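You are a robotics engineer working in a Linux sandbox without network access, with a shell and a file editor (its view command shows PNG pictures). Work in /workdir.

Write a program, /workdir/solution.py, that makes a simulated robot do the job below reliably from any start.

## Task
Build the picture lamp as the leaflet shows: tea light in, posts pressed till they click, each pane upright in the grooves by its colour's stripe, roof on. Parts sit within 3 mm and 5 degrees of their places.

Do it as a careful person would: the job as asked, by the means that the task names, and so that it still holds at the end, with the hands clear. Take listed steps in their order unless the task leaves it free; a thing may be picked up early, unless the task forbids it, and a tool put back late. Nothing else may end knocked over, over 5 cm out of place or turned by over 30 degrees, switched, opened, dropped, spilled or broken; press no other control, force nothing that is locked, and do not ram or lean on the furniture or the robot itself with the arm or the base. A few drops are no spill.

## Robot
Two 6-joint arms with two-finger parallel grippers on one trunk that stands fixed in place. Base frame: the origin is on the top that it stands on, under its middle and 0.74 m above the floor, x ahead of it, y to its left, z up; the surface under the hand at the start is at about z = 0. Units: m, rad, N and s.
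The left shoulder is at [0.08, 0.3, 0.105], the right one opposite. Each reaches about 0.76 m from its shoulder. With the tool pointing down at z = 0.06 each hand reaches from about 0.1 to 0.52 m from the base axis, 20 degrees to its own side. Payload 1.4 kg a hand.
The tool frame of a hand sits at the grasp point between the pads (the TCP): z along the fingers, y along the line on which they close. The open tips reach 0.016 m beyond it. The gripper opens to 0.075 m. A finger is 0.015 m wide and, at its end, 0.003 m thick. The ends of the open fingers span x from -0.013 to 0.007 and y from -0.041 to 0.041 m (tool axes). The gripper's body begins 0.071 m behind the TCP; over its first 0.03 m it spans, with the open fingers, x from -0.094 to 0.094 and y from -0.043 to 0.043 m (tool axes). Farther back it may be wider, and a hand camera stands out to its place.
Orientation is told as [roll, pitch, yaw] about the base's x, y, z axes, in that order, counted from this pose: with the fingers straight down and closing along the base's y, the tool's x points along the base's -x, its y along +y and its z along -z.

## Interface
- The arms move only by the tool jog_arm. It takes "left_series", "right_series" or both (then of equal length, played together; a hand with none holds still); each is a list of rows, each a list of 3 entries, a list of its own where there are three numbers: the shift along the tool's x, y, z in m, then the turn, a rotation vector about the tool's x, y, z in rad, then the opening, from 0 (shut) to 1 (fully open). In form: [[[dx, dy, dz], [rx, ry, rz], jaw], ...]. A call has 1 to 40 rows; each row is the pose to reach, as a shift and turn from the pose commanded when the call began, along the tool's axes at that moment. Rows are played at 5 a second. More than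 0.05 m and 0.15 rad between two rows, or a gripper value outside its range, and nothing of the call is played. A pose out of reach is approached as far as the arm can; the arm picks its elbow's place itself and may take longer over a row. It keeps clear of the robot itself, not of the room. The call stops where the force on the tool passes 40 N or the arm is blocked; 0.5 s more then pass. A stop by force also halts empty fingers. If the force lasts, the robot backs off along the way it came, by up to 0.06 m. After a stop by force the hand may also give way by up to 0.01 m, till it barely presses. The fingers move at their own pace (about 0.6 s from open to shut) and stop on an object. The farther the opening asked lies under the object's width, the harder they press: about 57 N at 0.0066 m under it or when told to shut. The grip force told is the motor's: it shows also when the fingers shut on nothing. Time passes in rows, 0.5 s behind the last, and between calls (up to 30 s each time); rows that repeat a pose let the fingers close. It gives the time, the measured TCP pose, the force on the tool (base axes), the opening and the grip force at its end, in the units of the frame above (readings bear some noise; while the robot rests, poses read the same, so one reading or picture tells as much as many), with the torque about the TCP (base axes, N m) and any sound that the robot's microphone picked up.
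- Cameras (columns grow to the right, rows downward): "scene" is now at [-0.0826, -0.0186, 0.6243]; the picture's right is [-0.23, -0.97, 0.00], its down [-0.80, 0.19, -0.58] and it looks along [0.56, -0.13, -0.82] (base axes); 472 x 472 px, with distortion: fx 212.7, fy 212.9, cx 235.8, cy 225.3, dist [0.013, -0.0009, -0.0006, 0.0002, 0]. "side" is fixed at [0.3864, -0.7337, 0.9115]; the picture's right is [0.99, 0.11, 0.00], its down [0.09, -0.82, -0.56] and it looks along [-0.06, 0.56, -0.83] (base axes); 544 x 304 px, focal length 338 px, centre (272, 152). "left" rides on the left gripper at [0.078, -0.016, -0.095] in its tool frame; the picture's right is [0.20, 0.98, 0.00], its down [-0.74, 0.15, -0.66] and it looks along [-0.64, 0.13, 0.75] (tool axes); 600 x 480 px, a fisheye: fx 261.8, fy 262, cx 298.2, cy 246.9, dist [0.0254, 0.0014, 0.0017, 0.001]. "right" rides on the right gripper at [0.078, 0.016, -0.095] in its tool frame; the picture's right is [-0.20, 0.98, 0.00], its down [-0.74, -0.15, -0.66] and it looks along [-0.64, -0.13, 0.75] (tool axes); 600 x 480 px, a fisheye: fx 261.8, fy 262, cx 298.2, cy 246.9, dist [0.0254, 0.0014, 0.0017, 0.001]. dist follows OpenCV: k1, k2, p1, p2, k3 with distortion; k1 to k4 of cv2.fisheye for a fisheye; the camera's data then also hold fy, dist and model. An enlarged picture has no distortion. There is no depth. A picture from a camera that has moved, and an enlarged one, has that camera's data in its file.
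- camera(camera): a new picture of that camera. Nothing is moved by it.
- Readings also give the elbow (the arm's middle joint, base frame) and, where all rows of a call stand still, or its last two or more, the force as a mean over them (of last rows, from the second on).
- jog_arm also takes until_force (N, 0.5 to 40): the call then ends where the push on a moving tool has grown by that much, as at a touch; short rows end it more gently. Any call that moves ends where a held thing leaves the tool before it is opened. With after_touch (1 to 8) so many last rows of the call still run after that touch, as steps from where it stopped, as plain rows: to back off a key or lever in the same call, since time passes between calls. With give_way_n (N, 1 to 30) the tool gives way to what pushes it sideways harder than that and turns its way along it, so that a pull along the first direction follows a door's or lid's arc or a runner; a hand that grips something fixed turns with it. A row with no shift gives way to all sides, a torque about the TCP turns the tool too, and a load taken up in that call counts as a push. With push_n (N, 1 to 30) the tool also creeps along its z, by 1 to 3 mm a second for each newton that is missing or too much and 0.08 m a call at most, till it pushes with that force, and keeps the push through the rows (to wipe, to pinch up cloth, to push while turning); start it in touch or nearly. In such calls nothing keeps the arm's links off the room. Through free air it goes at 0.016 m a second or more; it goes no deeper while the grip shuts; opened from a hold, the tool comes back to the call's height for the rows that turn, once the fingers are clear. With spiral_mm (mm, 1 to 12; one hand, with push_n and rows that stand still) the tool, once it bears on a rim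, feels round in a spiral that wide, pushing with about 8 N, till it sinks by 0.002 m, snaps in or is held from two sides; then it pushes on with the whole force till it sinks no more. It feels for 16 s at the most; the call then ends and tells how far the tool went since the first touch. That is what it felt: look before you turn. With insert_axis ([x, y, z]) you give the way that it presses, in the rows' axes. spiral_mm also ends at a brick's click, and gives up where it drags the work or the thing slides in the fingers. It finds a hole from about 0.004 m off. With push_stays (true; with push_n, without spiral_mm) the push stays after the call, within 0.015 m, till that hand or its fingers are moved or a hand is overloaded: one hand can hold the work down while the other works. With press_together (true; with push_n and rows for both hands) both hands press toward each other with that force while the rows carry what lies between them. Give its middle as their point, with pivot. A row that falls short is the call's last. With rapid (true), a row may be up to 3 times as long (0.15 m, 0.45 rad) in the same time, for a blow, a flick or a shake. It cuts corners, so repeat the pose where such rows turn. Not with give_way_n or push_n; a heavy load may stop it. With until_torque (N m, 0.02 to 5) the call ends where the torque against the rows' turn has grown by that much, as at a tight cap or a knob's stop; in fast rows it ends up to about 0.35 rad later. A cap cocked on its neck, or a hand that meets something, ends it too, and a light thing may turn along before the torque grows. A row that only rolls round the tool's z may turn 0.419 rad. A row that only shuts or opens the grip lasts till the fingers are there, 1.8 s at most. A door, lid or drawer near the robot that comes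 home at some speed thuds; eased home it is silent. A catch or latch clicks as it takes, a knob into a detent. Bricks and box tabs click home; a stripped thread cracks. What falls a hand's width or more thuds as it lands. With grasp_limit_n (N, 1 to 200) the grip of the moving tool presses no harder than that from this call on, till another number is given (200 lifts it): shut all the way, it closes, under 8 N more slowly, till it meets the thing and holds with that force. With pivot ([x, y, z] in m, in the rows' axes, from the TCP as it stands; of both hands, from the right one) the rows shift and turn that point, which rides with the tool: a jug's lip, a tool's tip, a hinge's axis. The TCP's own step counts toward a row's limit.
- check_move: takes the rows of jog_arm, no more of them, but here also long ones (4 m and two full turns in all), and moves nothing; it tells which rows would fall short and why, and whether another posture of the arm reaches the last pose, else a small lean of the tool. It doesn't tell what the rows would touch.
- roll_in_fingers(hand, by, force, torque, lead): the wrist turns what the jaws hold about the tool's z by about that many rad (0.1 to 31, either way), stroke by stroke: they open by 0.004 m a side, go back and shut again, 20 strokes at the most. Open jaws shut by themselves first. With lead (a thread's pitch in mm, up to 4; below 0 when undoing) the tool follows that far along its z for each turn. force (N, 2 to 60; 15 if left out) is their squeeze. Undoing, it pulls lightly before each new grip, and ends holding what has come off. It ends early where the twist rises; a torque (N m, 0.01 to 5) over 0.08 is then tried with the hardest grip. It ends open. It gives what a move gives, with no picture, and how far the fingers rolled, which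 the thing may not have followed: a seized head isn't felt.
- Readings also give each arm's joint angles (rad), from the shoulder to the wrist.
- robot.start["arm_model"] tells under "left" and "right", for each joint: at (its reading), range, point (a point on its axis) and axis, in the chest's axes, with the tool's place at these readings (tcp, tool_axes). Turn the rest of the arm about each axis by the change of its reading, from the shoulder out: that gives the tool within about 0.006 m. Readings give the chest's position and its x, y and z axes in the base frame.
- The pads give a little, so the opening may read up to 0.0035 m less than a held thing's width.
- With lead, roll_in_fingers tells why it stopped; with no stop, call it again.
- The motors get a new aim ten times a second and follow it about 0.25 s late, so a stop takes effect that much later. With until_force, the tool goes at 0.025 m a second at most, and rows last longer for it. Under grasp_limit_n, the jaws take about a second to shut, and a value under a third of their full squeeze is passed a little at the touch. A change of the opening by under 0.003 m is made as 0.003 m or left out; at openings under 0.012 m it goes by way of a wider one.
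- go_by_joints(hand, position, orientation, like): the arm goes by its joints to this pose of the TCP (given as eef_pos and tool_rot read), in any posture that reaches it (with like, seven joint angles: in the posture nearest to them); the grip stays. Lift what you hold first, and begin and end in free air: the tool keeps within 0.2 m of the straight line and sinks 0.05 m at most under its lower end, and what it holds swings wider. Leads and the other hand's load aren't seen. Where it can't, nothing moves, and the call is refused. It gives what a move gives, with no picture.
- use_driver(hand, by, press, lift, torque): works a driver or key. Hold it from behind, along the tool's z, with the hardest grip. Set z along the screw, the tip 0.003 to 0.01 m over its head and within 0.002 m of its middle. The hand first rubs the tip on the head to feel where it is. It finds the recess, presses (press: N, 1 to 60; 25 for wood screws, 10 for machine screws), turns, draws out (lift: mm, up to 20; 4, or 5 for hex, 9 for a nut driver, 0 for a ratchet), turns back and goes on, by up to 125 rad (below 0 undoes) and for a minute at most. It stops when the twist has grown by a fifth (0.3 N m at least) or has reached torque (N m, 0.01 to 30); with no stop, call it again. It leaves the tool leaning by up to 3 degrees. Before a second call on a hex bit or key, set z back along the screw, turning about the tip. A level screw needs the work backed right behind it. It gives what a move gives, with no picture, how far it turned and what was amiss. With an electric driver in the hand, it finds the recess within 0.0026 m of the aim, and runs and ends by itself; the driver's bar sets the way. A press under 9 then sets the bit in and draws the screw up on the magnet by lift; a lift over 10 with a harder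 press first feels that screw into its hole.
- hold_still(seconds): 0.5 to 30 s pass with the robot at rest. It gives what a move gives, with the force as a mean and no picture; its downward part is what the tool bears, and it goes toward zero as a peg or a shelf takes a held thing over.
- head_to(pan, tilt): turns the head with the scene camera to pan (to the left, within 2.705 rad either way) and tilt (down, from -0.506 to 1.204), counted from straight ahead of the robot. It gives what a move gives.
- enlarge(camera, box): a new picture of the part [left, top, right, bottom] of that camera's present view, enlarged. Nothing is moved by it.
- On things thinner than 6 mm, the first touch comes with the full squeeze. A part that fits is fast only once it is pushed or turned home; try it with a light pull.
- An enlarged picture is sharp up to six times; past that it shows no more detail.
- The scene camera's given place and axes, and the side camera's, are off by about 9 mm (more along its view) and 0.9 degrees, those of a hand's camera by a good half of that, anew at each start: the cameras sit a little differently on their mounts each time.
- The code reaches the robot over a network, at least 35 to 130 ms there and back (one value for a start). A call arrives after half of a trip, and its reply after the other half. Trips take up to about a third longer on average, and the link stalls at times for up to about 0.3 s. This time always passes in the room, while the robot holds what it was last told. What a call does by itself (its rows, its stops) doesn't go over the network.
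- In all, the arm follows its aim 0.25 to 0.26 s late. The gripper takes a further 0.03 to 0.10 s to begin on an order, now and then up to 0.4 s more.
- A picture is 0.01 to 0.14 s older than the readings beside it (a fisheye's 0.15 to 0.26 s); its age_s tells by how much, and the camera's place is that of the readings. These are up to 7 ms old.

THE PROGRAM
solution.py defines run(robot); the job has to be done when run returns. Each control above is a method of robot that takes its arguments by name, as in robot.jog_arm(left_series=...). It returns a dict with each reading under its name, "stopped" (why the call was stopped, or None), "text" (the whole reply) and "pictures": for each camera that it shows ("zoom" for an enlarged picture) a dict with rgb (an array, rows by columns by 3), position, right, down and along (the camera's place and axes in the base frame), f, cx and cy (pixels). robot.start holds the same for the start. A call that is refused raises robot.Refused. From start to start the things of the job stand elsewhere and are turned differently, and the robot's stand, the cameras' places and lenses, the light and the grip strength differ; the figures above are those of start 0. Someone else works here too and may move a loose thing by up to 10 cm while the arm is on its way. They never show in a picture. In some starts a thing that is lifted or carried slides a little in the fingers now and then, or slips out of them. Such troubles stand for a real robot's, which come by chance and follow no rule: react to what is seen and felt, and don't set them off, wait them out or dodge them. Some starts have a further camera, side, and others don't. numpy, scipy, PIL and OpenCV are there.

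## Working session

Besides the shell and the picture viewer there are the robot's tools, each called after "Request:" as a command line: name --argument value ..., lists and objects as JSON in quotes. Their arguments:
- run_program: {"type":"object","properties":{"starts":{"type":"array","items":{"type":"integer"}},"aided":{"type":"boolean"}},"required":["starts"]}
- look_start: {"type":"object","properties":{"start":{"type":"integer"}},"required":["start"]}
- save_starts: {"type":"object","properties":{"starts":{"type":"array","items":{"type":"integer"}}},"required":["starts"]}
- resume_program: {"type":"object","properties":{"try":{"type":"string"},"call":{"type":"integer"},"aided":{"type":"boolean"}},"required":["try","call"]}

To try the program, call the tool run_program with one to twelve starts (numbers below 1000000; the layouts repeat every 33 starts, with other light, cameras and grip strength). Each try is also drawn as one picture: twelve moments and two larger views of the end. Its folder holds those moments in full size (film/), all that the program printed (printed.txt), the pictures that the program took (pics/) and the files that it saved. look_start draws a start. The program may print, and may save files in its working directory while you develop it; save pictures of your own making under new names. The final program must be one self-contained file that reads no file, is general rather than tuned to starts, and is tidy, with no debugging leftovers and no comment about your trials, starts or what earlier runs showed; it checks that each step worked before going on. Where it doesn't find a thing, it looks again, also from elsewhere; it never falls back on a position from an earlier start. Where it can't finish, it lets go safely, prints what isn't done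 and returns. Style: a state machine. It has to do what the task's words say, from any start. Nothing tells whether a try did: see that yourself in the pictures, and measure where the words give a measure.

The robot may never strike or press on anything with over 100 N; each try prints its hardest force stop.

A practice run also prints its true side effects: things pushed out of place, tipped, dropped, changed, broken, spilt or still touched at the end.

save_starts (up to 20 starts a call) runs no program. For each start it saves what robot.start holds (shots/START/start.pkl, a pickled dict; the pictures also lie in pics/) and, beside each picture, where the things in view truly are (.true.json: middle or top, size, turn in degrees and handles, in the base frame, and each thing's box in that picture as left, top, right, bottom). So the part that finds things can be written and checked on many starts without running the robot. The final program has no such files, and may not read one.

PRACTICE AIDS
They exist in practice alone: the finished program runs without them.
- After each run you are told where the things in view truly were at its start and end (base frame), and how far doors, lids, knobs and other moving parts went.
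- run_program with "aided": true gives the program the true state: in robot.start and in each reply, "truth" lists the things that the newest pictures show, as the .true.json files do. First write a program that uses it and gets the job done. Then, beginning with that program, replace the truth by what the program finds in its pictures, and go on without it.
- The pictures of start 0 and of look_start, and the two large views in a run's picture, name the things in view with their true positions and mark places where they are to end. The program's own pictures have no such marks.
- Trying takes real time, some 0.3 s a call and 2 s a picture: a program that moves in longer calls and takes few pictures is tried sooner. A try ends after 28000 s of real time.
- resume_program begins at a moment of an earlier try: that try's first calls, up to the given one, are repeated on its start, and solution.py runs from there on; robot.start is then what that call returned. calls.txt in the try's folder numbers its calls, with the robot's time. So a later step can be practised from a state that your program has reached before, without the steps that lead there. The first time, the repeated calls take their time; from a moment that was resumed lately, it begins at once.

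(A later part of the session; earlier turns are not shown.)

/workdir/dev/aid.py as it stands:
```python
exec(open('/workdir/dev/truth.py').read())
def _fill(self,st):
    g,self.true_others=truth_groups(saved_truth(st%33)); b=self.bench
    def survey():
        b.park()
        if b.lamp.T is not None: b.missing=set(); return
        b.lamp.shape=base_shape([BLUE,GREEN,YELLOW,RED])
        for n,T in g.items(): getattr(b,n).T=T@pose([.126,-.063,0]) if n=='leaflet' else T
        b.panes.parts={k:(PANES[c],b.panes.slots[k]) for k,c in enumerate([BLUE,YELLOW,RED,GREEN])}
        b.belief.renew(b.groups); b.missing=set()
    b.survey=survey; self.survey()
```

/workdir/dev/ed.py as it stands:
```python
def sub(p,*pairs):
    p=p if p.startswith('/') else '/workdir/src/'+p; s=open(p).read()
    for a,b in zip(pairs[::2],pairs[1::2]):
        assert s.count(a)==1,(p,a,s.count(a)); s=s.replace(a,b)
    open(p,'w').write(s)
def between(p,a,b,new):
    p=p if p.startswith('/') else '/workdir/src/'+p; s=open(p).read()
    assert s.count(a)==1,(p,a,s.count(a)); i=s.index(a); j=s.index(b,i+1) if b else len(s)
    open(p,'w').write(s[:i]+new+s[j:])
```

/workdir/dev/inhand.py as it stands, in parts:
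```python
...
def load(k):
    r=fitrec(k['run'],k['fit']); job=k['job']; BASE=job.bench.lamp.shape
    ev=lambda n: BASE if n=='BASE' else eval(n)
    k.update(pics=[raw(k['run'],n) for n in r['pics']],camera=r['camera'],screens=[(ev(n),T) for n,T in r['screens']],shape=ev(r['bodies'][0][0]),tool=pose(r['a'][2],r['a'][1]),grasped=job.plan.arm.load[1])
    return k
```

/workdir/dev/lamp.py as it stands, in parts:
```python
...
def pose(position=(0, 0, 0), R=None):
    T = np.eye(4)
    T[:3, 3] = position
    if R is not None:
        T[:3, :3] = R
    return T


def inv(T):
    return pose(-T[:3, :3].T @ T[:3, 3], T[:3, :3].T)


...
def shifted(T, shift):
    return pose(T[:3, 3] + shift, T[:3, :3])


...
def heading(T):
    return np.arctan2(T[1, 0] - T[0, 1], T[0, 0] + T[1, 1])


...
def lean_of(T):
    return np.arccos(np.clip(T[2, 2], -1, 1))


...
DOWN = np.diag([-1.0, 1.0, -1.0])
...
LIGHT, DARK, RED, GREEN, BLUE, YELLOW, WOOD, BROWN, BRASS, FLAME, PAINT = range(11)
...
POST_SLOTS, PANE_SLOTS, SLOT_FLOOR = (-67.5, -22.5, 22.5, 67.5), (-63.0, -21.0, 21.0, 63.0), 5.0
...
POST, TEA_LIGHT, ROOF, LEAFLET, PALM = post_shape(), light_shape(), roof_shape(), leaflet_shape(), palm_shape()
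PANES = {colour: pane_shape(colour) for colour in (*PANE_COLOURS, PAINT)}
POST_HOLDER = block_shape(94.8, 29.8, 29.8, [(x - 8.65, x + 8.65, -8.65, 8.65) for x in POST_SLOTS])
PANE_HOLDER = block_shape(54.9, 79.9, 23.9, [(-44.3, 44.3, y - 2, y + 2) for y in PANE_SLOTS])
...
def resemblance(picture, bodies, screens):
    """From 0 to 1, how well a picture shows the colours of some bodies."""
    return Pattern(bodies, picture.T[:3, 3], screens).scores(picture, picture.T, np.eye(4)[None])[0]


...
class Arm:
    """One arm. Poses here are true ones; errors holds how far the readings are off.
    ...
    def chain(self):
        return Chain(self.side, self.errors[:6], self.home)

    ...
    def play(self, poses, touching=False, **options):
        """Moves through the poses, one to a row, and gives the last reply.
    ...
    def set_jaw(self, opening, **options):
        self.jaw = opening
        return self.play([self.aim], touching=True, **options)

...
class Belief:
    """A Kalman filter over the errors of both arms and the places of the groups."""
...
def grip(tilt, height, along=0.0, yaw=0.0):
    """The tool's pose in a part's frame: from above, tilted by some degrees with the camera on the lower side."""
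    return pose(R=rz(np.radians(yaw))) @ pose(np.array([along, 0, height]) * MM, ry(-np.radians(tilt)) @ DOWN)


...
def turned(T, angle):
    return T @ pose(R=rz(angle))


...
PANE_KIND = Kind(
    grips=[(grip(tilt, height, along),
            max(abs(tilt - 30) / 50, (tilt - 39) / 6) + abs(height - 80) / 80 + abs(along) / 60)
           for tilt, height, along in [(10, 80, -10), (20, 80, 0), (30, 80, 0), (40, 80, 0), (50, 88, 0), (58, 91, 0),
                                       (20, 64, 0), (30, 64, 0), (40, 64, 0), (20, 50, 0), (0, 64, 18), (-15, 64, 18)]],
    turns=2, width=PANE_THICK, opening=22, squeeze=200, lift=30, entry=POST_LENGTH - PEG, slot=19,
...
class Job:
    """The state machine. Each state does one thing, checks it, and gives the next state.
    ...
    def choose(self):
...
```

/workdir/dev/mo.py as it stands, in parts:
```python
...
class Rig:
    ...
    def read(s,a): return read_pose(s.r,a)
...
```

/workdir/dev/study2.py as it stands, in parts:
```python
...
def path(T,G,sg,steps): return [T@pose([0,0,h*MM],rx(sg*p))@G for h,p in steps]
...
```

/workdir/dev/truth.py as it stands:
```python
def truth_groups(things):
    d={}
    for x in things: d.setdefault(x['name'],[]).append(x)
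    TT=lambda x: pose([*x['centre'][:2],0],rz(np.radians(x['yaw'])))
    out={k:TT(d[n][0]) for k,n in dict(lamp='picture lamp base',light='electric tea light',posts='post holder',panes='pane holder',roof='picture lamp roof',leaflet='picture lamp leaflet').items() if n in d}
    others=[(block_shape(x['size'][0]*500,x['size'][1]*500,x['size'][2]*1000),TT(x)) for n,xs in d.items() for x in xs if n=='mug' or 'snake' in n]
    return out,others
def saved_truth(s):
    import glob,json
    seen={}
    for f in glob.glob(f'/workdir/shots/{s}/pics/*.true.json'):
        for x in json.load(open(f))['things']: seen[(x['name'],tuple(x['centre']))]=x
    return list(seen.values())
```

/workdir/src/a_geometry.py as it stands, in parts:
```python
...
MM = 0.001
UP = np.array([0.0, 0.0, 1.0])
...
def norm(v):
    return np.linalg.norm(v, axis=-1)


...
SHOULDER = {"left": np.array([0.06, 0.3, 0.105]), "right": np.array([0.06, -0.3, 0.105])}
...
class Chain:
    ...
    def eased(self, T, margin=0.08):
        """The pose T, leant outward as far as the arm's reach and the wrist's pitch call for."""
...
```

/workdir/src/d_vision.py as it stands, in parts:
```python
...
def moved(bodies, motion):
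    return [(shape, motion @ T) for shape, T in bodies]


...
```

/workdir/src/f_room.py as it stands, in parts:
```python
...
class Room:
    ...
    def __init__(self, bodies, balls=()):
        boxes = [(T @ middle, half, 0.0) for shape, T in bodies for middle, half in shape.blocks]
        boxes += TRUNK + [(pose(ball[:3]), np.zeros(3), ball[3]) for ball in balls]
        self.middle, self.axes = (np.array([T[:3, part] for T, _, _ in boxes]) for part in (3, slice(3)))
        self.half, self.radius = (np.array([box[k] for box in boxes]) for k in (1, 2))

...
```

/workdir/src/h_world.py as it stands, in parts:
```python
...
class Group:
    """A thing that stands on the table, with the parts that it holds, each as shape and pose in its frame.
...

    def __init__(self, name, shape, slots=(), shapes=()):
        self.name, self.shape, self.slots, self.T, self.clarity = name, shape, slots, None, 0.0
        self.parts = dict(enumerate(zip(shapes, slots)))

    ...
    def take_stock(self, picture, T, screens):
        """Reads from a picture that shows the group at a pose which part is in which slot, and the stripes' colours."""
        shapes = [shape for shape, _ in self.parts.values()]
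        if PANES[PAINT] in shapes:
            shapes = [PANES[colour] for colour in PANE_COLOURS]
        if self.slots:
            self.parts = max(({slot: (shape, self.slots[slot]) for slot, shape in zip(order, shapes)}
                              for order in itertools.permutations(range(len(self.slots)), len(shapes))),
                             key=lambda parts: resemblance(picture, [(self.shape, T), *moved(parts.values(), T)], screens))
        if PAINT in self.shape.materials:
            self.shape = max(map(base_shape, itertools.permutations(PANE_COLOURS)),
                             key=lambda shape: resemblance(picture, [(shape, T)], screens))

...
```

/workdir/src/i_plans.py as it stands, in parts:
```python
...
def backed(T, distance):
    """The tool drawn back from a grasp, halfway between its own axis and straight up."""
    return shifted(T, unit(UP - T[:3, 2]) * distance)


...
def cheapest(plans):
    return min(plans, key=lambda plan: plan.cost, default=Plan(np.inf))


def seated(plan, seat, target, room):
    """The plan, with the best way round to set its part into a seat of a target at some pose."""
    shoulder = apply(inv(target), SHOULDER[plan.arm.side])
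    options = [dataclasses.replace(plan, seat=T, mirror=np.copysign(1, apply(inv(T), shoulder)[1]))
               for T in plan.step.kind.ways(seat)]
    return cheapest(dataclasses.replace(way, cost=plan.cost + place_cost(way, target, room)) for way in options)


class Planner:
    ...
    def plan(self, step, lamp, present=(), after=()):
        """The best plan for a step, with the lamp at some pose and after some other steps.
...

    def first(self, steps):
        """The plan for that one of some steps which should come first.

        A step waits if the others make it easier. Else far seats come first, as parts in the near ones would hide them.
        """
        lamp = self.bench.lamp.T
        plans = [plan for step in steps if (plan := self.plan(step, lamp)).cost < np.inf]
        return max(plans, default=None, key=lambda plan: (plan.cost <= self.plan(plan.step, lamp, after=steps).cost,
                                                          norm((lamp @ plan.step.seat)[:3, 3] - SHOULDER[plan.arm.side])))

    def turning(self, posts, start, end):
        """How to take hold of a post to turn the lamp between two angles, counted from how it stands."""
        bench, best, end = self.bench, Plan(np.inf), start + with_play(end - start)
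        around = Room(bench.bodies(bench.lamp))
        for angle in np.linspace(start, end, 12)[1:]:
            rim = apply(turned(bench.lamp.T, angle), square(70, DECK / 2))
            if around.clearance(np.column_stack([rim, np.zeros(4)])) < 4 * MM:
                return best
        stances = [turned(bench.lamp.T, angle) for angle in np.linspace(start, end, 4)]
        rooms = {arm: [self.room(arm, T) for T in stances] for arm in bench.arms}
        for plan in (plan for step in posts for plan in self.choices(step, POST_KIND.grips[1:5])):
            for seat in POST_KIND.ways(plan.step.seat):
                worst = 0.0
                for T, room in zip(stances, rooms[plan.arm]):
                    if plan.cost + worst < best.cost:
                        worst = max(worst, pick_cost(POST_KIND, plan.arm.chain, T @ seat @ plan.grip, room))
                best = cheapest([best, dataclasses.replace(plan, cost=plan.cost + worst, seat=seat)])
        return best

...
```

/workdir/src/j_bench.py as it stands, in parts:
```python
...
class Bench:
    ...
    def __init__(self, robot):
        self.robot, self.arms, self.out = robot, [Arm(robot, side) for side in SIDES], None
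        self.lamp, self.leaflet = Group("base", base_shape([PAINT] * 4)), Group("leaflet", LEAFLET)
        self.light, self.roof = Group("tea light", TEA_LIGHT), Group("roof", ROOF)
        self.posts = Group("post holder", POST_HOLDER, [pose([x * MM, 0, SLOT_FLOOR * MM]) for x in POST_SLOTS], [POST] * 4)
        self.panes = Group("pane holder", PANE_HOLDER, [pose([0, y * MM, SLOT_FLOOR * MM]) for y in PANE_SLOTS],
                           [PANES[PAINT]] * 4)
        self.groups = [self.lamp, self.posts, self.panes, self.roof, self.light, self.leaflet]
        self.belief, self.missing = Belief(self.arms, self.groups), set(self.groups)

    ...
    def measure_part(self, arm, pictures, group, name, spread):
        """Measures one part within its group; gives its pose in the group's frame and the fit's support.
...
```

```bash
cd /workdir && cat > dev/plan_mc.py <<'EOF'
import os,sys,pickle,time; sys.path.insert(0,'/workdir/dev')
os.environ['OMP_NUM_THREADS']='1'; os.environ['OPENBLAS_NUM_THREADS']='1'
exec(open('/workdir/dev/lamp.py').read()); exec(open('/workdir/dev/aid.py').read())
for seed in range(int(sys.argv[1]),int(sys.argv[2]),int(sys.argv[3]) if sys.argv[3:] else 1):
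    st=seed%33; rng=np.random.default_rng(seed)
    class R: start=pickle.load(open(f'/workdir/shots/{st}/start.pkl','rb'))
    job=Job(R); _fill(job,st); b=job.bench; b.belief.sighted=set()
    errs={a:rng.normal(size=6)*Belief.OFFSETS*[.5,.5,.5,1,1,1] for a in b.arms}
    for g in b.groups:
        if g.T is not None: g.T=shifted(g.T,np.append(rng.normal(size=2)*0.003,0))
    out=[]; t=time.time(); worst=0
    for _ in range(26):
        state=job.choose()
        if state==job.look_closer:
            if len(b.belief.sighted)==2: out.append('FAIL'); break
            out.append('LOOK')
            for a in b.arms: a.errors[:6]=errs[a]; b.belief.sighted.add(a)
            continue
        if state==job.finish: break
        p=job.plan
        if state==job.take_bearings:
            a=p.arm; b.out=a; a.errors[:6]=errs[a]; b.belief.sighted.add(a); continue
        worst=max(worst,p.cost)
        if state==job.turn_lamp:
            job.turns+=1; job.failures['turn']+=.25
            b.lamp.T=shifted(turned(b.lamp.T,job.goal_turn+rng.normal()*0.025),np.append(rng.normal(size=2)*0.005,0)); b.out=p.arm
            out.append('TURN%+.0f(%s%.1f)'%(np.degrees(job.goal_turn),p.arm.side[0],p.cost)); continue
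        b.out=p.arm; p.step.done=p.target is b.lamp; p.target.parts[p.slot]=(p.step.shape,p.seat)
        if not p.step.done: out.append('SHIFT%d>%d'%(p.name,p.slot))
        if p.name is None: p.step.source.T=None
        else: del p.step.source.parts[p.name]
        out.append('%s:%s%.0f%s/%.1f'%(p.step.name[0].upper() if p.step.kind is not PANE_KIND else p.step.name[0],p.arm.side[0],np.degrees(lean_of(p.grip@pose(R=DOWN))),'z%.0f'%(p.grip[2,3]*1000) if p.step.kind is PANE_KIND and abs(p.grip[2,3]-.08)>.001 else '',p.cost))
    print('%3d %2d %.1f %+3.0f'%(seed,st,worst,np.degrees(heading(inv(job.home)@b.lamp.T))),*out,flush=True)
EOF
(python3 dev/plan_mc.py 0 99 > /tmp/mc_a.txt 2>&1 & python3 dev/plan_mc.py 99 198 > /tmp/mc_b.txt 2>&1; wait)
```

```text
Still running in the background as job /tmp/bash_jobs.1000/92c16f1beb72 (pid 7879).
```

```bash
cd /workdir && cat src/d_vision.py
```

```text
# ---------------------------------------------------------------- pictures
# A "body" is a pair: a shape and its pose.

class Lens:
    """A camera's projection and its place as the readings give it."""

    def __init__(self, data):
        U, _, V = np.linalg.svd(np.array([data["right"], data["down"], data["along"]], float).T)
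        self.T = pose(data["position"], U @ V)
        self.focal = np.array([data["f"], data.get("fy") or data["f"]])
        self.centre = np.array([data["cx"], data["cy"]]) - 0.5
        self.size = np.array(data["rgb"].shape[1::-1])
        self.model, self.dist = data.get("model"), data.get("dist")

    def pixels(self, points):
        """Where points, given in the camera's axes, fall in the picture."""
        k, xy = self.dist, points[..., :2]
        if self.model == "fisheye":
            radius = norm(xy) + 1e-12
            a = np.arctan2(radius, points[..., 2])
            xy = xy * (a * (1 + k[0] * a ** 2 + k[1] * a ** 4 + k[2] * a ** 6 + k[3] * a ** 8) / radius)[..., None]
        else:
            xy = xy / np.maximum(points[..., 2:], 1e-3)
            if k is not None:
                r2 = np.minimum((xy ** 2).sum(-1, keepdims=True), 4)
                xy = xy * (1 + k[0] * r2 + k[1] * r2 ** 2)
        return xy * self.focal + self.centre

    def contains(self, uv, border=2):
        inside = ((uv >= border) & (uv <= self.size - 1 - border)).all(-1)
        return inside & (norm(uv - self.centre) < 0.48 * self.size[0]) if self.model == "fisheye" else inside


def table_colour(rgb):
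    """The colour of the grey table, which fills most of a wide picture."""
    pixels = cv2.blur(rgb, (5, 5))[::4, ::4].reshape(-1, 3).astype(np.float32) + 1
    level = pixels.mean(1)
    pixels = pixels[(np.ptp(pixels, axis=1) < 0.25 * level) & (level > 0.55 * np.percentile(level, 90))]
    return np.median(pixels / pixels.mean(1, keepdims=True), 0) * np.percentile(pixels.mean(1), 60)


class Picture(Lens):
    """A picture with its colours measured against the table's."""

    def __init__(self, data, white):
        super().__init__(data)
        self.rgb = cv2.GaussianBlur(data["rgb"].astype(np.float32), (0, 0), 0.7) / white.astype(np.float32)
        self.index = colour_index(cv2.GaussianBlur(self.rgb, (0, 0), 0.7))

    def likeness(self, points, materials):
        """How well the pixels at points (camera axes) match the materials, and which are in the picture."""
        uv = self.pixels(points)
        inside = self.contains(uv, 0)
        u, v = np.moveaxis(np.where(inside[..., None], uv + 0.5, 0).astype(np.int32), -1, 0)
        return COLOUR_TABLE[self.index[v, u], materials], inside


def moved(bodies, motion):
    return [(shape, motion @ T) for shape, T in bodies]


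def hidden(points, eye, bodies, material=None):
    points = points + unit(eye - points) * 0.6 * MM
    result = np.zeros(len(points), bool)
    for shape, T in bodies:
        back = inv(T)
        result[~result] = shape.hides(apply(back, points[~result]), apply(back, eye), material)
    return result


class Edges:
    """The edge points of some bodies that can be seen from an eye."""

    def __init__(self, bodies, eye, screens=()):
        rows = []
        for shape, T in bodies:
            e = shape.edges
            view = apply(inv(T), eye) - e[:, :3]
            first, second = (e[:, 6:9] * view).sum(1) > 0, (e[:, 9:12] * view).sum(1) > 0
            outline = (first != second) | (first & (e[:, 16] == OUTLINE))
            keep = outline | (first & second & (e[:, 16] == CREASE))
            e, R = e[keep], T[:3, :3]
            rows.append(np.column_stack([apply(T, e[:, :3]), e[:, 3:6] @ R.T, e[:, 12:15] @ R.T, e[:, 15],
                                         outline[keep]]))
        rows = np.vstack(rows)
        across = unit(np.cross(rows[:, 3:6], eye - rows[:, :3]))
        across *= np.sign((across * rows[:, 6:9]).sum(1))[:, None]
        keep = ~hidden(rows[:, :3] + across * 0.1 * MM, eye, bodies)
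        for side in (-1, 1):
            keep[keep] = ~hidden((rows[:, :3] + side * across * 0.8 * MM)[keep], eye, screens)
        rows, self.across = rows[keep], across[keep]
        self.points, self.along = rows[:, :3], rows[:, 3:6]
        self.material, self.outline = rows[:, 9].astype(int), rows[:, 10] > 0


def face_points(bodies, eye, screens=()):
    """The points on the bodies' faces that can be seen from an eye, and their materials."""
    points, materials = [], []
    for shape, T in bodies:
        f = shape.faces
        f = f[(unit(apply(inv(T), eye) - f[:, :3]) * f[:, 3:6]).sum(1) > 0.15]
        points.append(apply(T, f[:, :3]))
        materials.append(f[:, 6].astype(int))
    points, materials = np.vstack(points), np.concatenate(materials)
    keep = ~hidden(points, eye, [*bodies, *screens])
    return points[keep], materials[keep]


class Sighting:
    """Where some edge points are found in a picture, sought within reach metres across their edges."""

    def __init__(self, picture, to_camera, edges, reach):
        uv, along, across = (picture.pixels(apply(to_camera, edges.points + step * 0.1 * MM))
                             for step in (0, edges.along, edges.across))
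        self.picture, self.inside = picture, picture.contains(uv, 4)
        self.scale = np.median(norm(across - uv)[self.inside]) / (0.1 * MM) if self.inside.any() else 1.0
        self.reach = np.clip(np.ceil(reach * self.scale), 2, 32)
        along = unit(along - uv)
        self.normal = np.stack([along[:, 1], -along[:, 0]], 1)
        self.normal *= np.sign((self.normal * (across - uv)).sum(1))[:, None]
        steps = np.arange(-self.reach - 2.5, self.reach + 2.6, 0.5)
        line = (uv[:, None] + self.normal[:, None] * steps[:, None]).astype(np.float32)
        profile = sum(cv2.remap(picture.rgb, line + np.float32(along[:, None] * aside), None, cv2.INTER_LINEAR,
                                borderMode=cv2.BORDER_REPLICATE) for aside in (-1.5, 0, 1.5)) / 3
        like = COLOUR_TABLE[colour_index(profile), edges.material[:, None]]
        contrast = norm(profile[:, 7:-3] - profile[:, 3:-7])
        strength = contrast / (0.25 + profile[:, 5:-5].mean(2))
        inner, outer, steps = like[:, :-10], like[:, 10:], steps[5:-5]
        fitting = np.where(edges.outline[:, None], (inner + 0.03) * (1.25 - outer), np.maximum(inner, outer) + 0.03)
        peak = np.zeros_like(contrast, bool)
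        peak[:, 1:-1] = (contrast[:, 1:-1] >= contrast[:, :-2]) & (contrast[:, 1:-1] > contrast[:, 2:])
        score = peak * (strength > 0.04) * np.minimum(strength, 0.5) * fitting * np.exp(-0.7 * (steps / self.reach) ** 2)
        row, best = np.arange(len(uv)), np.clip(score.argmax(1), 1, len(steps) - 2)
        a, b, c = (contrast[row, best + k] for k in (-1, 0, 1))
        offset = steps[best] + np.clip(0.25 * (a - c) / np.minimum(a - 2 * b + c, -1e-9), -0.25, 0.25)
        self.uv, self.found = uv + self.normal * offset[:, None], self.inside & (score[row, best] > 0.005)
        self.blur = max(0.45, 0.1 * MM * self.scale)

    def misses(self, points):
        """How many pixels the points, given in the camera's axes, lie off the edges that were found."""
        return ((self.picture.pixels(points) - self.uv) * self.normal).sum(1) * self.inside


COARSE, FINE = (10, 6, 4, 2.5, 1.5, 1), (4, 2.5, 1.5, 1, 0.6, 0.4)


class Fit:
    """Fits bodies that move as one to pictures taken from one place.

    spread: how far the bodies may be expected to be off, as shifts along and turns about the given axes;
    reaches: how many mm from the model each round seeks the edges.
    Results: motion (takes the bodies to where they are seen), centre and information (of a twist about
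    that centre), support (the share of the outline that was found), match (the same, of all edges) and
    count (of the outline's points).
    """

    def __init__(self, pictures, camera, bodies, spread, screens=(), reaches=FINE, axes=np.eye(3), centre=None):
        self.motion, self.information = np.eye(4), np.zeros((6, 6))
        self.support, self.match, self.count = 0.0, 0.0, 0
        if centre is None:
            centre = np.mean([apply(T, shape.box).mean(0) for shape, T in bodies], 0)
        prior = np.kron(np.eye(2), axes).T / np.asarray(spread, float)[:, None]
        x, back = np.zeros(6), inv(camera)
        self.centre = centre
        for reach in reaches:
            start = twist(x, centre)
            edges = Edges([(shape, start @ T) for shape, T in bodies], camera[:3, 3], screens)
            if len(edges.points) < 8:
                return
            sightings = [Sighting(picture, back, edges, reach * MM) for picture in pictures]
            points = apply(inv(start), edges.points)

            def misses(x):
                seen = apply(back @ twist(x, centre), points)
                return np.concatenate([sighting.misses(seen) for sighting in sightings])

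            found = np.concatenate([sighting.found for sighting in sightings])
            span, blur = np.repeat([(sighting.reach, sighting.blur) for sighting in sightings], len(points), 0).T
            J = np.stack([misses(x + step) - misses(x) for step in np.eye(6) * 1e-5], 1) / 1e-5
            for share in np.geomspace(1 / 2, 1 / 6, 5):
                miss, scale = misses(x), np.maximum(span * share, blur)
                weight = found / (1 + (miss / scale) ** 2) ** 2 / (2 * scale) ** 2
                self.information = J.T @ (J * weight[:, None])
                x = x - np.linalg.solve(self.information + prior.T @ prior,
                                        J.T @ (weight * miss) + prior.T @ prior @ x)
        self.motion, self.centre = twist(x, centre), centre + x[:3]
        inside = np.concatenate([sighting.inside for sighting in sightings])
        outline = inside & np.tile(edges.outline, len(pictures))
        hits = found & (np.abs(misses(x)) < 2.5 * blur)
        self.count = int(outline.sum())
        self.support, self.match = hits[outline].sum() / max(self.count, 1), hits.sum() / max(inside.sum(), 1)


class Pattern:
    """What colours to expect where on and around some bodies, each material weighing about the same."""

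    def __init__(self, bodies, eye, screens=(), margin=3 * MM, most=260):
        points, materials = face_points(bodies, eye, screens)
        edges = Edges(bodies, eye, screens)
        groups = []
        for material in np.unique(np.append(materials, edges.material[edges.outline])):
            on, rim = points[materials == material], edges.outline & (edges.material == material)
            within, around = (edges.points[rim] + edges.across[rim] * step for step in (-1.2 * MM, margin))
            within, around = (at[hidden(eye + (at - eye) * 3, eye, bodies, material) == covered]
                              for at, covered in ((within, True), (around, False)))
            groups.append((np.vstack([on, within[~hidden(within + unit(eye - within) * 5 * MM, eye, bodies)]]),
                           material, 1))
            if material != LIGHT:
                groups.append((around, material, -1))
        groups = [group for group in groups if len(group[0])]
        shares = np.array([len(group[0]) for group in groups]) ** 0.5
        rows = [np.zeros((0, 5))]
        for (points, material, sign), share in zip(groups, shares / max(shares.sum(), 1)):
            points = points[np.unique(np.linspace(0, len(points) - 1, int(most * share) + 1).astype(int))]
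            rows.append(np.column_stack([points, np.full((len(points), 2), [material, sign * share / len(points)])]))
        rows = np.vstack(rows)
        self.points, self.material, self.weight = rows[:, :3], rows[:, 3].astype(int), rows[:, 4]

    def scores(self, picture, camera, motions):
        """From 0 to 1, how well the picture shows the pattern after each of the motions."""
        motions = (inv(camera) @ motions).astype(np.float32)
        points = self.points.astype(np.float32) @ motions[:, :3, :3].transpose(0, 2, 1) + motions[:, None, :3, 3]
        like, inside = picture.likeness(points, self.material)
        return np.where(inside, np.where(self.weight > 0, like, 1 - like), 0.4) @ np.abs(self.weight)


def grid(radius, step, axes=np.eye(3), levels=(0,)):
    """Shifts that fill a disc, or a stack of discs, as motions."""
    ticks = np.arange(-round(radius / step), round(radius / step) + 1) * step
    shifts = np.array(list(itertools.product(ticks, ticks, levels)))
    shifts = shifts[norm(shifts[:, :2]) <= radius + step / 2]
    motions = np.tile(np.eye(4), (len(shifts), 1, 1))
    motions[:, :3, 3] = shifts @ axes.T
    return motions


def sweep(picture, camera, bodies, centre, radius, step, turns=(0,), screens=(), levels=(0,)):
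    """Slides and turns bodies over the table; gives the motion that fits the picture best, and its score."""
    slides, best = grid(radius, step, levels=levels), (np.eye(4), -1)
    for turn in turns:
        swivel = twist(np.array([0, 0, 0, 0, 0, turn]), centre)
        pattern = Pattern([(shape, swivel @ T) for shape, T in bodies], camera[:3, 3], screens, max(step, 2.5 * MM))
        scores = pattern.scores(picture, camera, slides) - 0.01 * (norm(slides[:, :3, 3]) / radius) ** 2
        if scores.max() > best[1]:
            best = slides[scores.argmax()] @ swivel, scores.max()
    return best


# The ways in which a part may slip: how far sideways, how far up, and by what angles about the pads' axis.
SLIDES, SWINGS = np.arange(-24, 7, 1.5) * MM, np.linspace(-0.42, 0.42, 71)
SWUNG, SLID = ([0], [0], SWINGS), ([0], SLIDES, [0])
SLID_AND_SWUNG, ASTRAY = ([0], SLIDES, SWINGS), (np.arange(-9, 10, 3) * MM, SLIDES, SWINGS)


def fit_held(pictures, camera, tool, shape, seat, screens, touched):
    """How a part sits in the fingers, as a merit and a pose in the tool's frame, from how it sat before.

    One camera tells little of a part's distance, so the simplest account of the pictures is taken: a part
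    that has touched something tends to swing between the pads, one that hangs free to slide down.
    """
    middle, hinge = tool[:3, 3], tool[:3, 1]
    aside = unit(np.cross(hinge, (tool @ seat)[:3, 2]))
    axes = np.column_stack([aside, hinge, np.cross(aside, hinge)])

    def fitted(start, slide, swing):
        fit = Fit(pictures, camera, [(shape, start)], [1e-6, 0.001, slide + 1e-6, 0.012, swing + 1e-5, 0.012],
                  screens, (2.5, 1.5, 1, 0.6, 0.4), axes, middle)
        return fit.match * (fit.count > 40), fit.motion @ start

    def best_of(ranges, count):
        slips = np.array(list(itertools.product(*ranges)))
        motions = np.tile([twist(np.append(np.zeros(3), hinge * swing), middle) for swing in ranges[2]],
                          (len(ranges[0]) * len(ranges[1]), 1, 1))
        motions[:, :3, 3] += slips[:, :2] @ axes[:, ::2].T
        scores = np.mean([pattern.scores(picture, camera, motions) for picture in pictures], 0)
        order, fits = np.argsort(norm(slips * [2, 1, 0.1]) - scores), []
        for _ in range(count):
            fits.append(fitted(motions[order[0]] @ still, 0.002 * any(ranges[1]), 0.02 * any(ranges[2])))
            order = order[norm((slips[order] - slips[order[0]]) / [0.004, 0.004, 0.05]) > 1]
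        return max(fits, key=lambda fit: fit[0])

    still = fitted(tool @ seat, 0, 0)[1]
    merit, T = fitted(still, 0, 0.003)
    pattern, bar = Pattern([(shape, still)], camera[:3, 3], screens, 1.2 * MM, 700), merit
    for ranges, count, good, toll in ((SLID, 2, 1, 0.04 if touched else -0.01), (SWUNG, 2, 0.85, 0.03),
                                      (SLID_AND_SWUNG, 3, 0.9, 0.07), (ASTRAY, 4, 0.6, 0.1)):
        if merit < good and len(pattern.points):
            better, slipped = best_of(ranges, count)
            sunk = (middle - apply(slipped @ inv(still), middle))[2] > 1.5 * MM
            toll = toll if sunk else max(toll, 0.04)
            if better - toll > bar:
                merit, T, bar = better, slipped, better - toll
    return merit, inv(tool) @ T


def enlarged(robot, camera, lens, points):
    """An enlarged picture that holds the points, given in the camera's axes, as far as they are in view."""
    uv = np.clip(lens.pixels(points), 0, lens.size - 1)
    side = np.clip(np.ptp(uv, axis=0).max(), 60, lens.size.min() - 2)
    low = np.clip((uv.min(0) + uv.max(0) - side) / 2, 0, lens.size - 1 - side)
    return robot.enlarge(camera=camera, box=[int(v) for v in (*low, *(low + side))])["pictures"]["zoom"]
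```

```bash
cd /workdir && grep -E "SLIP|SETBACK|left the tool|== reach" runs/033_start190/trace.txt | cut -c1-150; for r in 031 032 033 035 038; do for d in runs/${r}_*; do n=$(awk '/== reach/{p=$5$6} /SLIP/ && !/touched/{gsub(/[\[\]|]/," "); if ($6<-1.8) printf "%s:%.0f ", substr(p,1,5),$6}' $d/trace.txt); [ -n "$n" ] && echo "$(basename $d) $n"; done; done
```

```text
   48 c030 == reach tea light right tilt 10 z 25 cost 0.01
  103 c097 == reach post 1 right tilt 30 z 94 cost 0.14
  184 c192 == reach post 4 right tilt 30 z 94 cost 0.14
  241 c249 == reach post 2 right tilt 20 z 94 cost 0.14
  259 c263 SLIP [ -0.0  -0.3  -2.1 |  0.2 -0.0  0.7] 0.73 
  303 c316 == reach post 3 right tilt 37 z 94 cost 0.31
  392 c383 == reach yellow pane right tilt 40 z 64 cost 0.60
  450 c439 == reach blue pane right tilt 30 z 80 cost 0.09
  471 c452 SLIP [  0.0  -0.3  -4.7 | -0.1  0.0 -0.1] 0.89 
  660 c593 == reach green pane right tilt 30 z 80 cost 0.12
  710 c648 == reach red pane right tilt 30 z 80 cost 0.09
  731 c662 SLIP [ -0.0  -0.5  -4.2 | -0.3 -0.0  0.4] 0.76 
  737 c670 SLIP [ -0.0  -0.6  -4.7 |  0.3 -0.0  0.7] 0.85 
  769 c718 SLIP [ -0.0   0.6   4.7 | -0.3 -0.0 -0.7] 0.79 touched
  771 c722 SLIP [  0.0  -0.5  -4.7 |  0.3  0.0  0.6] 0.88 
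  773 c726 SLIP [ -0.0   0.5   4.7 | -0.3  0.0 -0.5] 0.81 
  775 c730 SLIP [  0.0  -0.4  -4.7 |  0.2  0.0  0.5] 0.88 touched
  787 c746 SLIP [ -0.0   0.6   4.5 | -0.3 -0.0 -0.7] 0.79 touched
  789 c750 SLIP [  0.0  -0.5  -4.5 |  0.3  0.0  0.6] 0.78 
  817 c786 == reach roof right tilt 40 z 54 cost 0.46
  833 c797    jog right 16 {} F [2.4, 1.4, 0.6] open 0.0 {'stopped': 'stopped in row 5 (right hand): the held thing left the tool;'}
  833 c797 !! SETBACK Setback('the right arm fell short: stopped in row 5 (right hand): the held thing left the tool; the commanded pose is now the me
  850 c809 == reach roof left tilt 40 z 54 cost 0.40
031_start100 green:-6 
032_start176 post3:-4 
032_start182 post1:-3 post4:-2 
032_start183 post1:-6 green:-5 bluep:-4 
032_start184 post2:-6 
033_start186 redpa:-5 
033_start189 post3:-2 
033_start190 post2:-2 bluep:-5 redpa:-4 redpa:-5 redpa:-5 redpa:-4 
033_start192 post1:-2 post4:-3 redpa:-4 
033_start194 green:-3 
033_start197 teali:-3 bluep:-9 
035_start200 redpa:-4 yello:-6 
035_start202 post4:-5 
035_start227 green:-4 
038_start231 post4:-4 post2:-2 yello:-4 bluep:-5 bluep:-4 
038_start234 bluep:-5 
038_start236 post3:-4 post1:-3 post2:-2 bluep:-5 
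038_start245 post1:-6 
038_start252 yello:-5 
038_start253 post3:-5 post3:-3 
```

```bash
cd /workdir && for s in 231 252 245 253 236; do echo $s; grep -E "SLIP|== reach|== withdraw" runs/038_start$s/trace.txt | awk '/== reach/{h=$0;next} {if(h){print substr(h,1,70);h=""} print}' | cut -c1-100; done
```

```text
231
   68 c063 == reach post 1 right tilt 20 z 94 cost 0.14
   84 c076 SLIP [ -0.0  -0.3  -1.6 | -0.1 -0.0  1.3] 0.84 
  117 c113 == reach post 4 right tilt 20 z 94 cost 0.15
  138 c131 SLIP [  0.0   0.0  -4.1 |  0.5  0.0  0.6] 0.79 
  141 c135 SLIP [  0.0  -0.1   4.0 |  0.0  0.0  0.5] 0.80 
  166 c160 == reach post 2 right tilt 20 z 94 cost 0.16
  183 c174 SLIP [ -0.0  -0.2  -2.1 |  0.2  0.0  1.1] 0.78 
  192 c186 == withdraw
  482 c435 == reach yellow pane right tilt 30 z 80 cost 0.16
  503 c448 SLIP [ -0.1   0.0  -3.9 |  0.1 -1.0  0.2] 0.88 
  537 c494 == reach blue pane right tilt 30 z 80 cost 0.13
  556 c508 SLIP [ -0.1  -0.1  -4.7 |  0.1 -1.1  0.2] 0.96 
  562 c513 SLIP [  0.0  -0.2  -4.4 | -0.1 -0.0  0.1] 0.85 
252
   67 c062 == reach post 2 left tilt 30 z 94 cost 0.14
   98 c096 SLIP [  0.0   0.0  -1.6 |  0.0 -0.0  0.0] 0.83 
  122 c120 == reach post 3 left tilt 20 z 94 cost 0.14
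  162 c165 SLIP [  0.0   0.0  -1.2 |  0.0 -0.0  0.0] 0.91 touched
  172 c174 == reach post 1 left tilt 20 z 94 cost 0.15
  189 c187 SLIP [ -0.0  -0.6  -1.7 |  0.1 -0.0  0.5] 0.88 
  350 c342 == reach blue pane right tilt 30 z 80 cost 0.06
  368 c355 SLIP [  0.0  -0.2   1.1 |  0.1 -0.0 -0.0] 0.85 
  463 c463 == reach yellow pane right tilt 30 z 80 cost 0.34
  485 c477 SLIP [  0.0  -0.1  -5.1 |  0.1  0.0 -0.1] 0.82 
245
   24 c015 == reach tea light left tilt 10 z 25 cost 0.01
   52 c045 SLIP [ -0.0   0.1  -0.0 |  0.2 -1.2  0.1] 0.88 touched
  124 c123 == reach post 1 left tilt 30 z 94 cost 0.13
  142 c136 SLIP [  0.0   0.2  -5.8 |  0.5  0.0  0.2] 0.78 
  165 c169 SLIP [  0.0  -0.1   1.7 | -0.0  0.9 -0.2] 0.85 touched
  384 c362 == reach green pane right tilt 30 z 80 cost 0.04
  411 c375 SLIP [  0.0  -0.0   0.0 |  0.1 -1.2 -0.1] 0.93 
253
   66 c060 == reach post 1 right tilt 44 z 94 cost 0.53
  117 c118 == withdraw
  157 c170 == reach post 4 right tilt 30 z 94 cost 0.15
  198 c213 == withdraw
  293 c305 == reach post 3 left tilt 37 z 94 cost 0.55
  322 c327 SLIP [  0.0   0.3  -4.6 | -1.4  0.0 -1.6] 0.85 
  327 c335 SLIP [  0.0   0.1  -2.9 |  0.1 -0.0 -0.2] 0.86 
  332 c343 SLIP [ -0.0  -0.1   6.8 |  0.1  0.0  0.2] 0.91 
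  344 c361 SLIP [ -0.0  -0.1  -2.8 | -0.3 -0.0  0.3] 0.74 touched
236
   67 c066 == reach post 4 left tilt 20 z 94 cost 0.18
   86 c083 SLIP [ -0.0  -0.0  -1.5 |  0.0  0.0  0.0] 0.83 
  128 c127 == reach post 3 left tilt 30 z 94 cost 0.48
  151 c141 SLIP [ -0.0   0.1  -3.9 |  0.3  0.0 -0.2] 0.79 
  180 c173 == reach post 1 left tilt 20 z 94 cost 0.21
  198 c187 SLIP [  0.0  -0.1  -2.9 | -0.2 -0.0 -0.4] 0.79 
  236 c232 == reach post 2 left tilt 20 z 94 cost 0.18
  260 c254 SLIP [ -0.0  -0.0  -2.3 | -0.0  0.0  0.1] 0.77 
  343 c351 == reach blue pane left tilt 30 z 80 cost 0.12
  364 c365 SLIP [ -0.1   0.2  -5.2 | -0.0 -0.5 -0.4] 0.94 
```

```bash
sleep 560; wc -l /tmp/mc_?.txt; cat /tmp/mc_?.txt | awk '$3>1.45 || /FAIL|LOOK|Error/ || $4>24 || $4<-24' | sed 's/ P:[lr][0-9]*\/0\.[0-5]//g' | sort -k2 -n
```

```text
   85 /tmp/mc_a.txt
   88 /tmp/mc_b.txt
  173 total
 33  0 1.7 -20 T:r10/0.0 y:r30/0.1 b:r30/0.1 TURN-21(r0.1) g:r30z64/1.7 r:r20z50/0.9 R:r30/0.1
  1  1 1.3 -25 T:r10/0.0 b:r30/0.3 y:r30/0.0 TURN-21(r0.1) SHIFT2>0 r:r30/1.3 r:l30/0.6 g:r30z64/0.6 R:l30/0.4
167  2 1.5  +0 T:l20/0.8 y:l40z64/1.5 r:l30/0.1 g:l30/0.1 b:l30z64/0.6 R:l30/0.1
 69  3 1.7 +22 T:l10/0.0 TURN-49(l0.2) r:r40z64/0.5 g:r40/0.3 TURN+70(l1.7) b:r40/0.6 y:r40/0.3 R:l30/0.4
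 41  8 1.7 -21 T:r10/0.2 TURN+14(r0.2) r:r30z64/0.4 g:r30/0.2 TURN-36(r0.2) SHIFT1>3 y:r20z64/1.7 y:r40z64/0.8 SHIFT0>3 b:r15z64/1.5 b:r30/0.2 R:r50/0.9
140  8 1.7 -20 T:r20/0.3 r:r40z64/1.2 g:r30/0.3 TURN-21(r0.2) SHIFT1>3 y:r20z64/1.7 y:r40z64/0.8 SHIFT0>3 b:r0z64/1.5 b:r30/0.3 R:l50/0.5
173  8 1.5 -22 T:r20/0.3 r:r40/1.1 g:r30/0.2 TURN-21(r0.2) SHIFT1>3 y:r20z64/1.5 y:r40/0.6 SHIFT0>3 b:r0z64/1.4 b:r30/0.2 R:l50/0.5
151 19 1.7  +0 T:r10/0.0 y:r30z64/0.5 b:r30/0.3 SHIFT3>0 g:r20z50/1.7 g:r30z64/0.5 r:r20z50/0.8 R:l40/0.3
184 19 1.6  +0 T:r10/0.0 y:r30z64/0.5 b:r30/0.3 SHIFT3>1 g:r20z50/1.6 g:r30z64/0.5 r:r30z64/0.6 R:r40/0.6
 61 28 0.3 -25 T:l0/0.3 TURN-42(l0.2) r:l30/0.3 g:l30/0.1 TURN+21(l0.2) b:l30/0.1 y:l30/0.1 R:l30/0.1
 29 29 1.6  +0 T:r10/0.0 r:r30/0.3 g:r30/0.3 SHIFT0>3 b:r0z64/1.6 b:r30z64/0.5 y:r20/0.6 R:r30/0.1
 62 29 1.6  +0 T:r10/0.0 r:r30/0.5 g:r30/0.3 SHIFT0>3 b:r0z64/1.6 b:r30z64/0.5 y:r20z64/0.6 R:r30/0.1
```

```bash
cd /workdir && sed -n 1,60p src/a_geometry.py; awk 'length>120{print FILENAME": "FNR": "$0}' src/*.py; cat dev/build.py
```

```text
"""Builds the picture lamp: tea light, four posts, four panes, roof.

The head camera finds the parts. Each hand camera then measures them by fitting edge models, which
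also tells how far the hand truly is from its readings. A planner picks the arm and the grasp, the
part in the fingers is lined up by sight, and the last millimetre is found by feel.
"""
import collections
import dataclasses
import functools
import itertools

import cv2
import numpy as np
from scipy.spatial.transform import Rotation

MM = 0.001
UP = np.array([0.0, 0.0, 1.0])
SIDES = ("left", "right")


# ---------------------------------------------------------------- poses

def rot(vector):
    return Rotation.from_rotvec(vector).as_matrix()


def rotvec(R):
    return Rotation.from_matrix(R).as_rotvec()


def rx(a):
    c, s = np.cos(a), np.sin(a)
    return np.array([[1, 0, 0], [0, c, -s], [0, s, c]])


def ry(a):
    c, s = np.cos(a), np.sin(a)
    return np.array([[c, 0, s], [0, 1, 0], [-s, 0, c]])


def rz(a):
    c, s = np.cos(a), np.sin(a)
    return np.array([[c, -s, 0], [s, c, 0], [0, 0, 1]])


def pose(position=(0, 0, 0), R=None):
    T = np.eye(4)
    T[:3, 3] = position
    if R is not None:
        T[:3, :3] = R
    return T


def inv(T):
    return pose(-T[:3, :3].T @ T[:3, 3], T[:3, :3].T)


def apply(T, points):
    return np.asarray(points, float) @ T[:3, :3].T + T[:3, 3]

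src/d_vision.py: 132:         score = peak * (strength > 0.04) * np.minimum(strength, 0.5) * fitting * np.exp(-0.7 * (steps / self.reach) ** 2)
src/f_room.py: 108:         way = way[:1] + [q for a, b in itertools.pairwise(way) for q in ([(a + b) / 2, b] if norm(b - a) > 0.5 else [b])]
src/h_world.py: 32:                              key=lambda parts: resemblance(picture, [(self.shape, T), *moved(parts.values(), T)], screens))
src/i_plans.py: 165:     poses = [tool, shifted(tool, UP * kind.lift * MM * 0.7)] + [chain.eased(backed(tool, way), 0.2) for way in (0.03, 0.06)]
src/i_plans.py: 256:                                                           norm((lamp @ plan.step.seat)[:3, 3] - SHOULDER[plan.arm.side])))
src/j_bench.py: 14:         self.posts = Group("post holder", POST_HOLDER, [pose([x * MM, 0, SLOT_FLOOR * MM]) for x in POST_SLOTS], [POST] * 4)
src/l_job.py: 105:             part, support = self.bench.measure_part(plan.arm, pictures, source, plan.name, [0.001, 0.001, 0.0005] + [0.03] * 3)
src/l_job.py: 352:         option = cheapest(seated(dataclasses.replace(held, slot=slot), seat, target.T, room) for slot, seat in seats.items())
src/l_job.py: 366:         """Sends the part back to where it was. One that cannot stand on the table is tried again rather than left there."""
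import glob,sys
src='\n\n'.join(open(f).read().rstrip()+'\n' for f in sorted(glob.glob('/workdir/src/*.py')))
open('/workdir/dev/lamp.py','w').write(src)
if len(sys.argv)>1:
    extra='' if sys.argv[1]=='final' else ''.join('\n\n'+open(f).read() for f in sys.argv[1:])
    open('/workdir/solution.py','w').write(src+extra)
```

```bash
cd /workdir && cat > /tmp/e.py <<'EOF'
exec(open('/workdir/dev/ed.py').read())
between('a_geometry.py','"""Builds the picture','import collections','''"""Builds the picture lamp: tea light, four posts, four panes, roof.

The head camera finds the parts. Each hand camera then measures them by fitting edge models, which also tells
how far the hand truly is from its readings. A planner picks the arm and the grasp; where the wrist's range
calls for it, the lamp is turned or a part is moved to a handier slot first. The part in the fingers is lined
up by sight, and the last millimetre is found by feel. The state machine is the class Job, at the end.
"""
''')
sub('d_vision.py','''        score = peak * (strength > 0.04) * np.minimum(strength, 0.5) * fitting * np.exp(-0.7 * (steps / self.reach) ** 2)
''','''        nearness = np.exp(-0.7 * (steps / self.reach) ** 2)
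        score = peak * (strength > 0.04) * np.minimum(strength, 0.5) * fitting * nearness
''')
sub('f_room.py','''        way = way[:1] + [q for a, b in itertools.pairwise(way) for q in ([(a + b) / 2, b] if norm(b - a) > 0.5 else [b])]
''','''        way[1:] = [q for a, b in itertools.pairwise(way) for q in ([(a + b) / 2, b] if norm(b - a) > 0.5 else [b])]
''')
between('h_world.py','            self.parts = max(({slot','        if PAINT in self','''            options = ({slot: (shape, self.slots[slot]) for slot, shape in zip(order, shapes)}
                       for order in itertools.permutations(range(len(self.slots)), len(shapes)))
            self.parts = max(options, key=lambda parts: resemblance(
                picture, [(self.shape, T), *moved(parts.values(), T)], screens))
''')
sub('i_plans.py','''    poses = [tool, shifted(tool, UP * kind.lift * MM * 0.7)] + [chain.eased(backed(tool, way), 0.2) for way in (0.03, 0.06)]
''','''    poses = [tool, shifted(tool, UP * kind.lift * MM * 0.7)]
    poses += [chain.eased(backed(tool, way), 0.2) for way in (0.03, 0.06)]
''')
between('i_plans.py','    def first(self','    def turning','''    def first(self, steps):
        """The plan for that one of some steps which should come first, if any is possible.

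        A step waits if the others make it easier. Else far seats come first, as parts in near ones would hide them.
        """
        def urgency(plan):
            return (plan.cost <= self.plan(plan.step, lamp, after=steps).cost,
                    norm((lamp @ plan.step.seat)[:3, 3] - SHOULDER[plan.arm.side]))

        lamp = self.bench.lamp.T
        return max((plan for step in steps if (plan := self.plan(step, lamp)).cost < np.inf), key=urgency, default=None)

''')
between('j_bench.py','        self.posts = Group(','        self.groups =','''        self.posts = Group("post holder", POST_HOLDER, [pose([x * MM, 0, SLOT_FLOOR * MM]) for x in POST_SLOTS], POST)
        self.panes = Group("pane holder", PANE_HOLDER, [pose([0, y * MM, SLOT_FLOOR * MM]) for y in PANE_SLOTS],
                           PANES[PAINT])
''')
sub('h_world.py','def __init__(self, name, shape, slots=(), shapes=()):','def __init__(self, name, shape, slots=(), part=None):','self.parts = dict(enumerate(zip(shapes, slots)))','self.parts = {slot: (part, T) for slot, T in enumerate(slots)}')
sub('l_job.py','''            part, support = self.bench.measure_part(plan.arm, pictures, source, plan.name, [0.001, 0.001, 0.0005] + [0.03] * 3)
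''','''            spread = [0.001, 0.001, 0.0005] + [0.03] * 3
            part, support = self.bench.measure_part(plan.arm, pictures, source, plan.name, spread)
''','''        option = cheapest(seated(dataclasses.replace(held, slot=slot), seat, target.T, room) for slot, seat in seats.items())
''','''        option = cheapest(seated(dataclasses.replace(held, slot=slot), seat, target.T, room)
                          for slot, seat in seats.items())
''','"""Sends the part back to where it was. One that cannot stand on the table is tried again rather than left there."""','"""Sends the part back to where it was. One that cannot stand by itself is rather tried again."""')
EOF
python3 /tmp/e.py; awk 'length>120{print FILENAME": "FNR": "$0}' src/*.py; cat > dev/x_drop.py <<'EOF'
# dev: open the fingers some rows into the first carry
_carry=Job.carry
_D=dict(left=1)
def _c(s):
    if _D['left']:
        _D['left']-=1; arm=s.plan.arm; play=Arm.play; rows=int(open('/workdir/dev/drop.txt').read())
        def p(a,poses,**o):
            Arm.play=play; play(a,poses[:rows],**o); j=a.jaw; a.set_jaw(a.opening+0.008); r=a.set_jaw(j); r=dict(r,stopped='the held thing left the tool'); return r
        Arm.play=p
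    return _carry(s)
Job.carry=_c
EOF
python3 dev/build.py dev/hook.py dev/x_drop.py; ls runs/038_start255/cp | grep carry | tr '\n' ' '; echo 4 > dev/drop.txt;  ls runs/038_start255/cp/*carry* | sed -n 5p | sed 's/^/\/workdir\//' > dev/resume.txt; cat dev/resume.txt; tail -3 /tmp/mc_a.txt; grep -c . /tmp/mc_?.txt; grep -E "FAIL|LOOK|Err" /tmp/mc_?.txt
```

```text
0032_carry.pkl 0077_carry.pkl 0130_carry.pkl 0183_carry.pkl 0233_carry.pkl 0286_carry.pkl 0345_carry.pkl 0405_carry.pkl 0467_carry.pkl 0530_carry.pkl /workdir/runs/038_start255/cp/0233_carry.pkl
 84 18 1.2  +0 T:r10/0.0 P:r20/0.2 P:r20/0.1 P:r20/0.2 P:r10/0.4 b:r20z50/0.9 r:r30/0.1 y:r20z50/1.2 g:r20/0.2 R:r30/0.1
 85 19 0.9  +0 T:r10/0.0 P:r20/0.2 P:r20/0.2 P:r20/0.2 P:r20/0.2 y:r30/0.3 g:r20z50/0.9 r:r30z64/0.4 b:r30/0.2 R:r40/0.4
 86 20 0.4 -21 T:l10/0.0 P:l20/0.1 P:l20/0.1 P:l20/0.2 P:l20/0.2 y:l30/0.1 b:l30/0.0 TURN-21(l0.1) g:l30/0.4 r:l30/0.2 R:l30/0.1
/tmp/mc_a.txt:87
/tmp/mc_b.txt:88
```

```bash
kill -- -$(cat /tmp/bash_jobs.1000/92c16f1beb72/pid)
```

```text
(no output)
```

Request:
resume_program --try "038_start255" --call 233

```text
start 255: the program ran to its end; ended at 934 s after 319 calls; force stops 0; side effects: none; picture: runs/041_start255/film.png
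truly, at the start (base frame, m): picture lamp base middle [0.319, 0.211, 0.013], turned -175.0 degrees; electric tea light middle [0.141, 0.092, 0.018], turned -80.0 degrees; red picture pane middle [0.416, -0.007, 0.054], turned -71.0 degrees; blue picture pane middle [0.339, -0.034, 0.054], turned -71.0 degrees; green picture pane middle [0.458, 0.007, 0.054], turned -71.0 degrees; yellow picture pane middle [0.379, -0.02, 0.054], turned -71.0 degrees; picture lamp roof middle [0.361, 0.441, 0.028], turned 8.0 degrees; corner post middle [0.16, 0.62, 0.06], turned -105.0 degrees; corner post middle [0.148, 0.576, 0.06], turned -105.0 degrees; corner post middle [0.137, 0.532, 0.06], turned -105.0 degrees; corner post middle [0.125, 0.489, 0.06], turned -105.0 degrees; picture lamp leaflet middle [0.571, 0.303, 0.133], turned -91.0 degrees; snake plant middle [0.624, -0.346, 0.25], turned -69.0 degrees; pane holder middle [0.397, -0.014, 0.012], turned -71.0 degrees; post holder middle [0.143, 0.554, 0.015], turned -105.0 degrees
truly, at the end (base frame, m): picture lamp base middle [0.319, 0.211, 0.013], turned -175.0 degrees; electric tea light middle [0.318, 0.211, 0.037], turned -34.0 degrees; red picture pane middle [0.416, -0.007, 0.054], turned -71.0 degrees; blue picture pane middle [0.339, -0.034, 0.054], turned -71.0 degrees; green picture pane middle [0.458, 0.007, 0.054], turned -71.0 degrees; yellow picture pane middle [0.379, -0.02, 0.054], turned -71.0 degrees; picture lamp roof middle [0.361, 0.441, 0.028], turned 8.0 degrees; corner post middle [0.371, 0.167, 0.064], turned -177.0 degrees; corner post middle [0.275, 0.159, 0.064], turned -175.0 degrees; corner post middle [0.363, 0.263, 0.064], turned -175.0 degrees; corner post middle [0.158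, 0.403, 0.008], turned -45.0 degrees; picture lamp leaflet middle [0.571, 0.303, 0.133], turned -91.0 degrees
DEV c236 the left arm fell short: the held thing left the tool
DEV c283 the post holder is not where it was
DEV c327 the post holder cannot be found
DEV c369 the post holder cannot be found
DEV c411 the post holder cannot be found
DEV c453 the post holder cannot be found
DEV c501 the post 3 is not seen in the post holder
DEV c548 the post holder is not where it was
Not done: post 3, green pane, yellow pane, red pane, blue pane, roof; the left arm fell short: the held thing left the tool.
```

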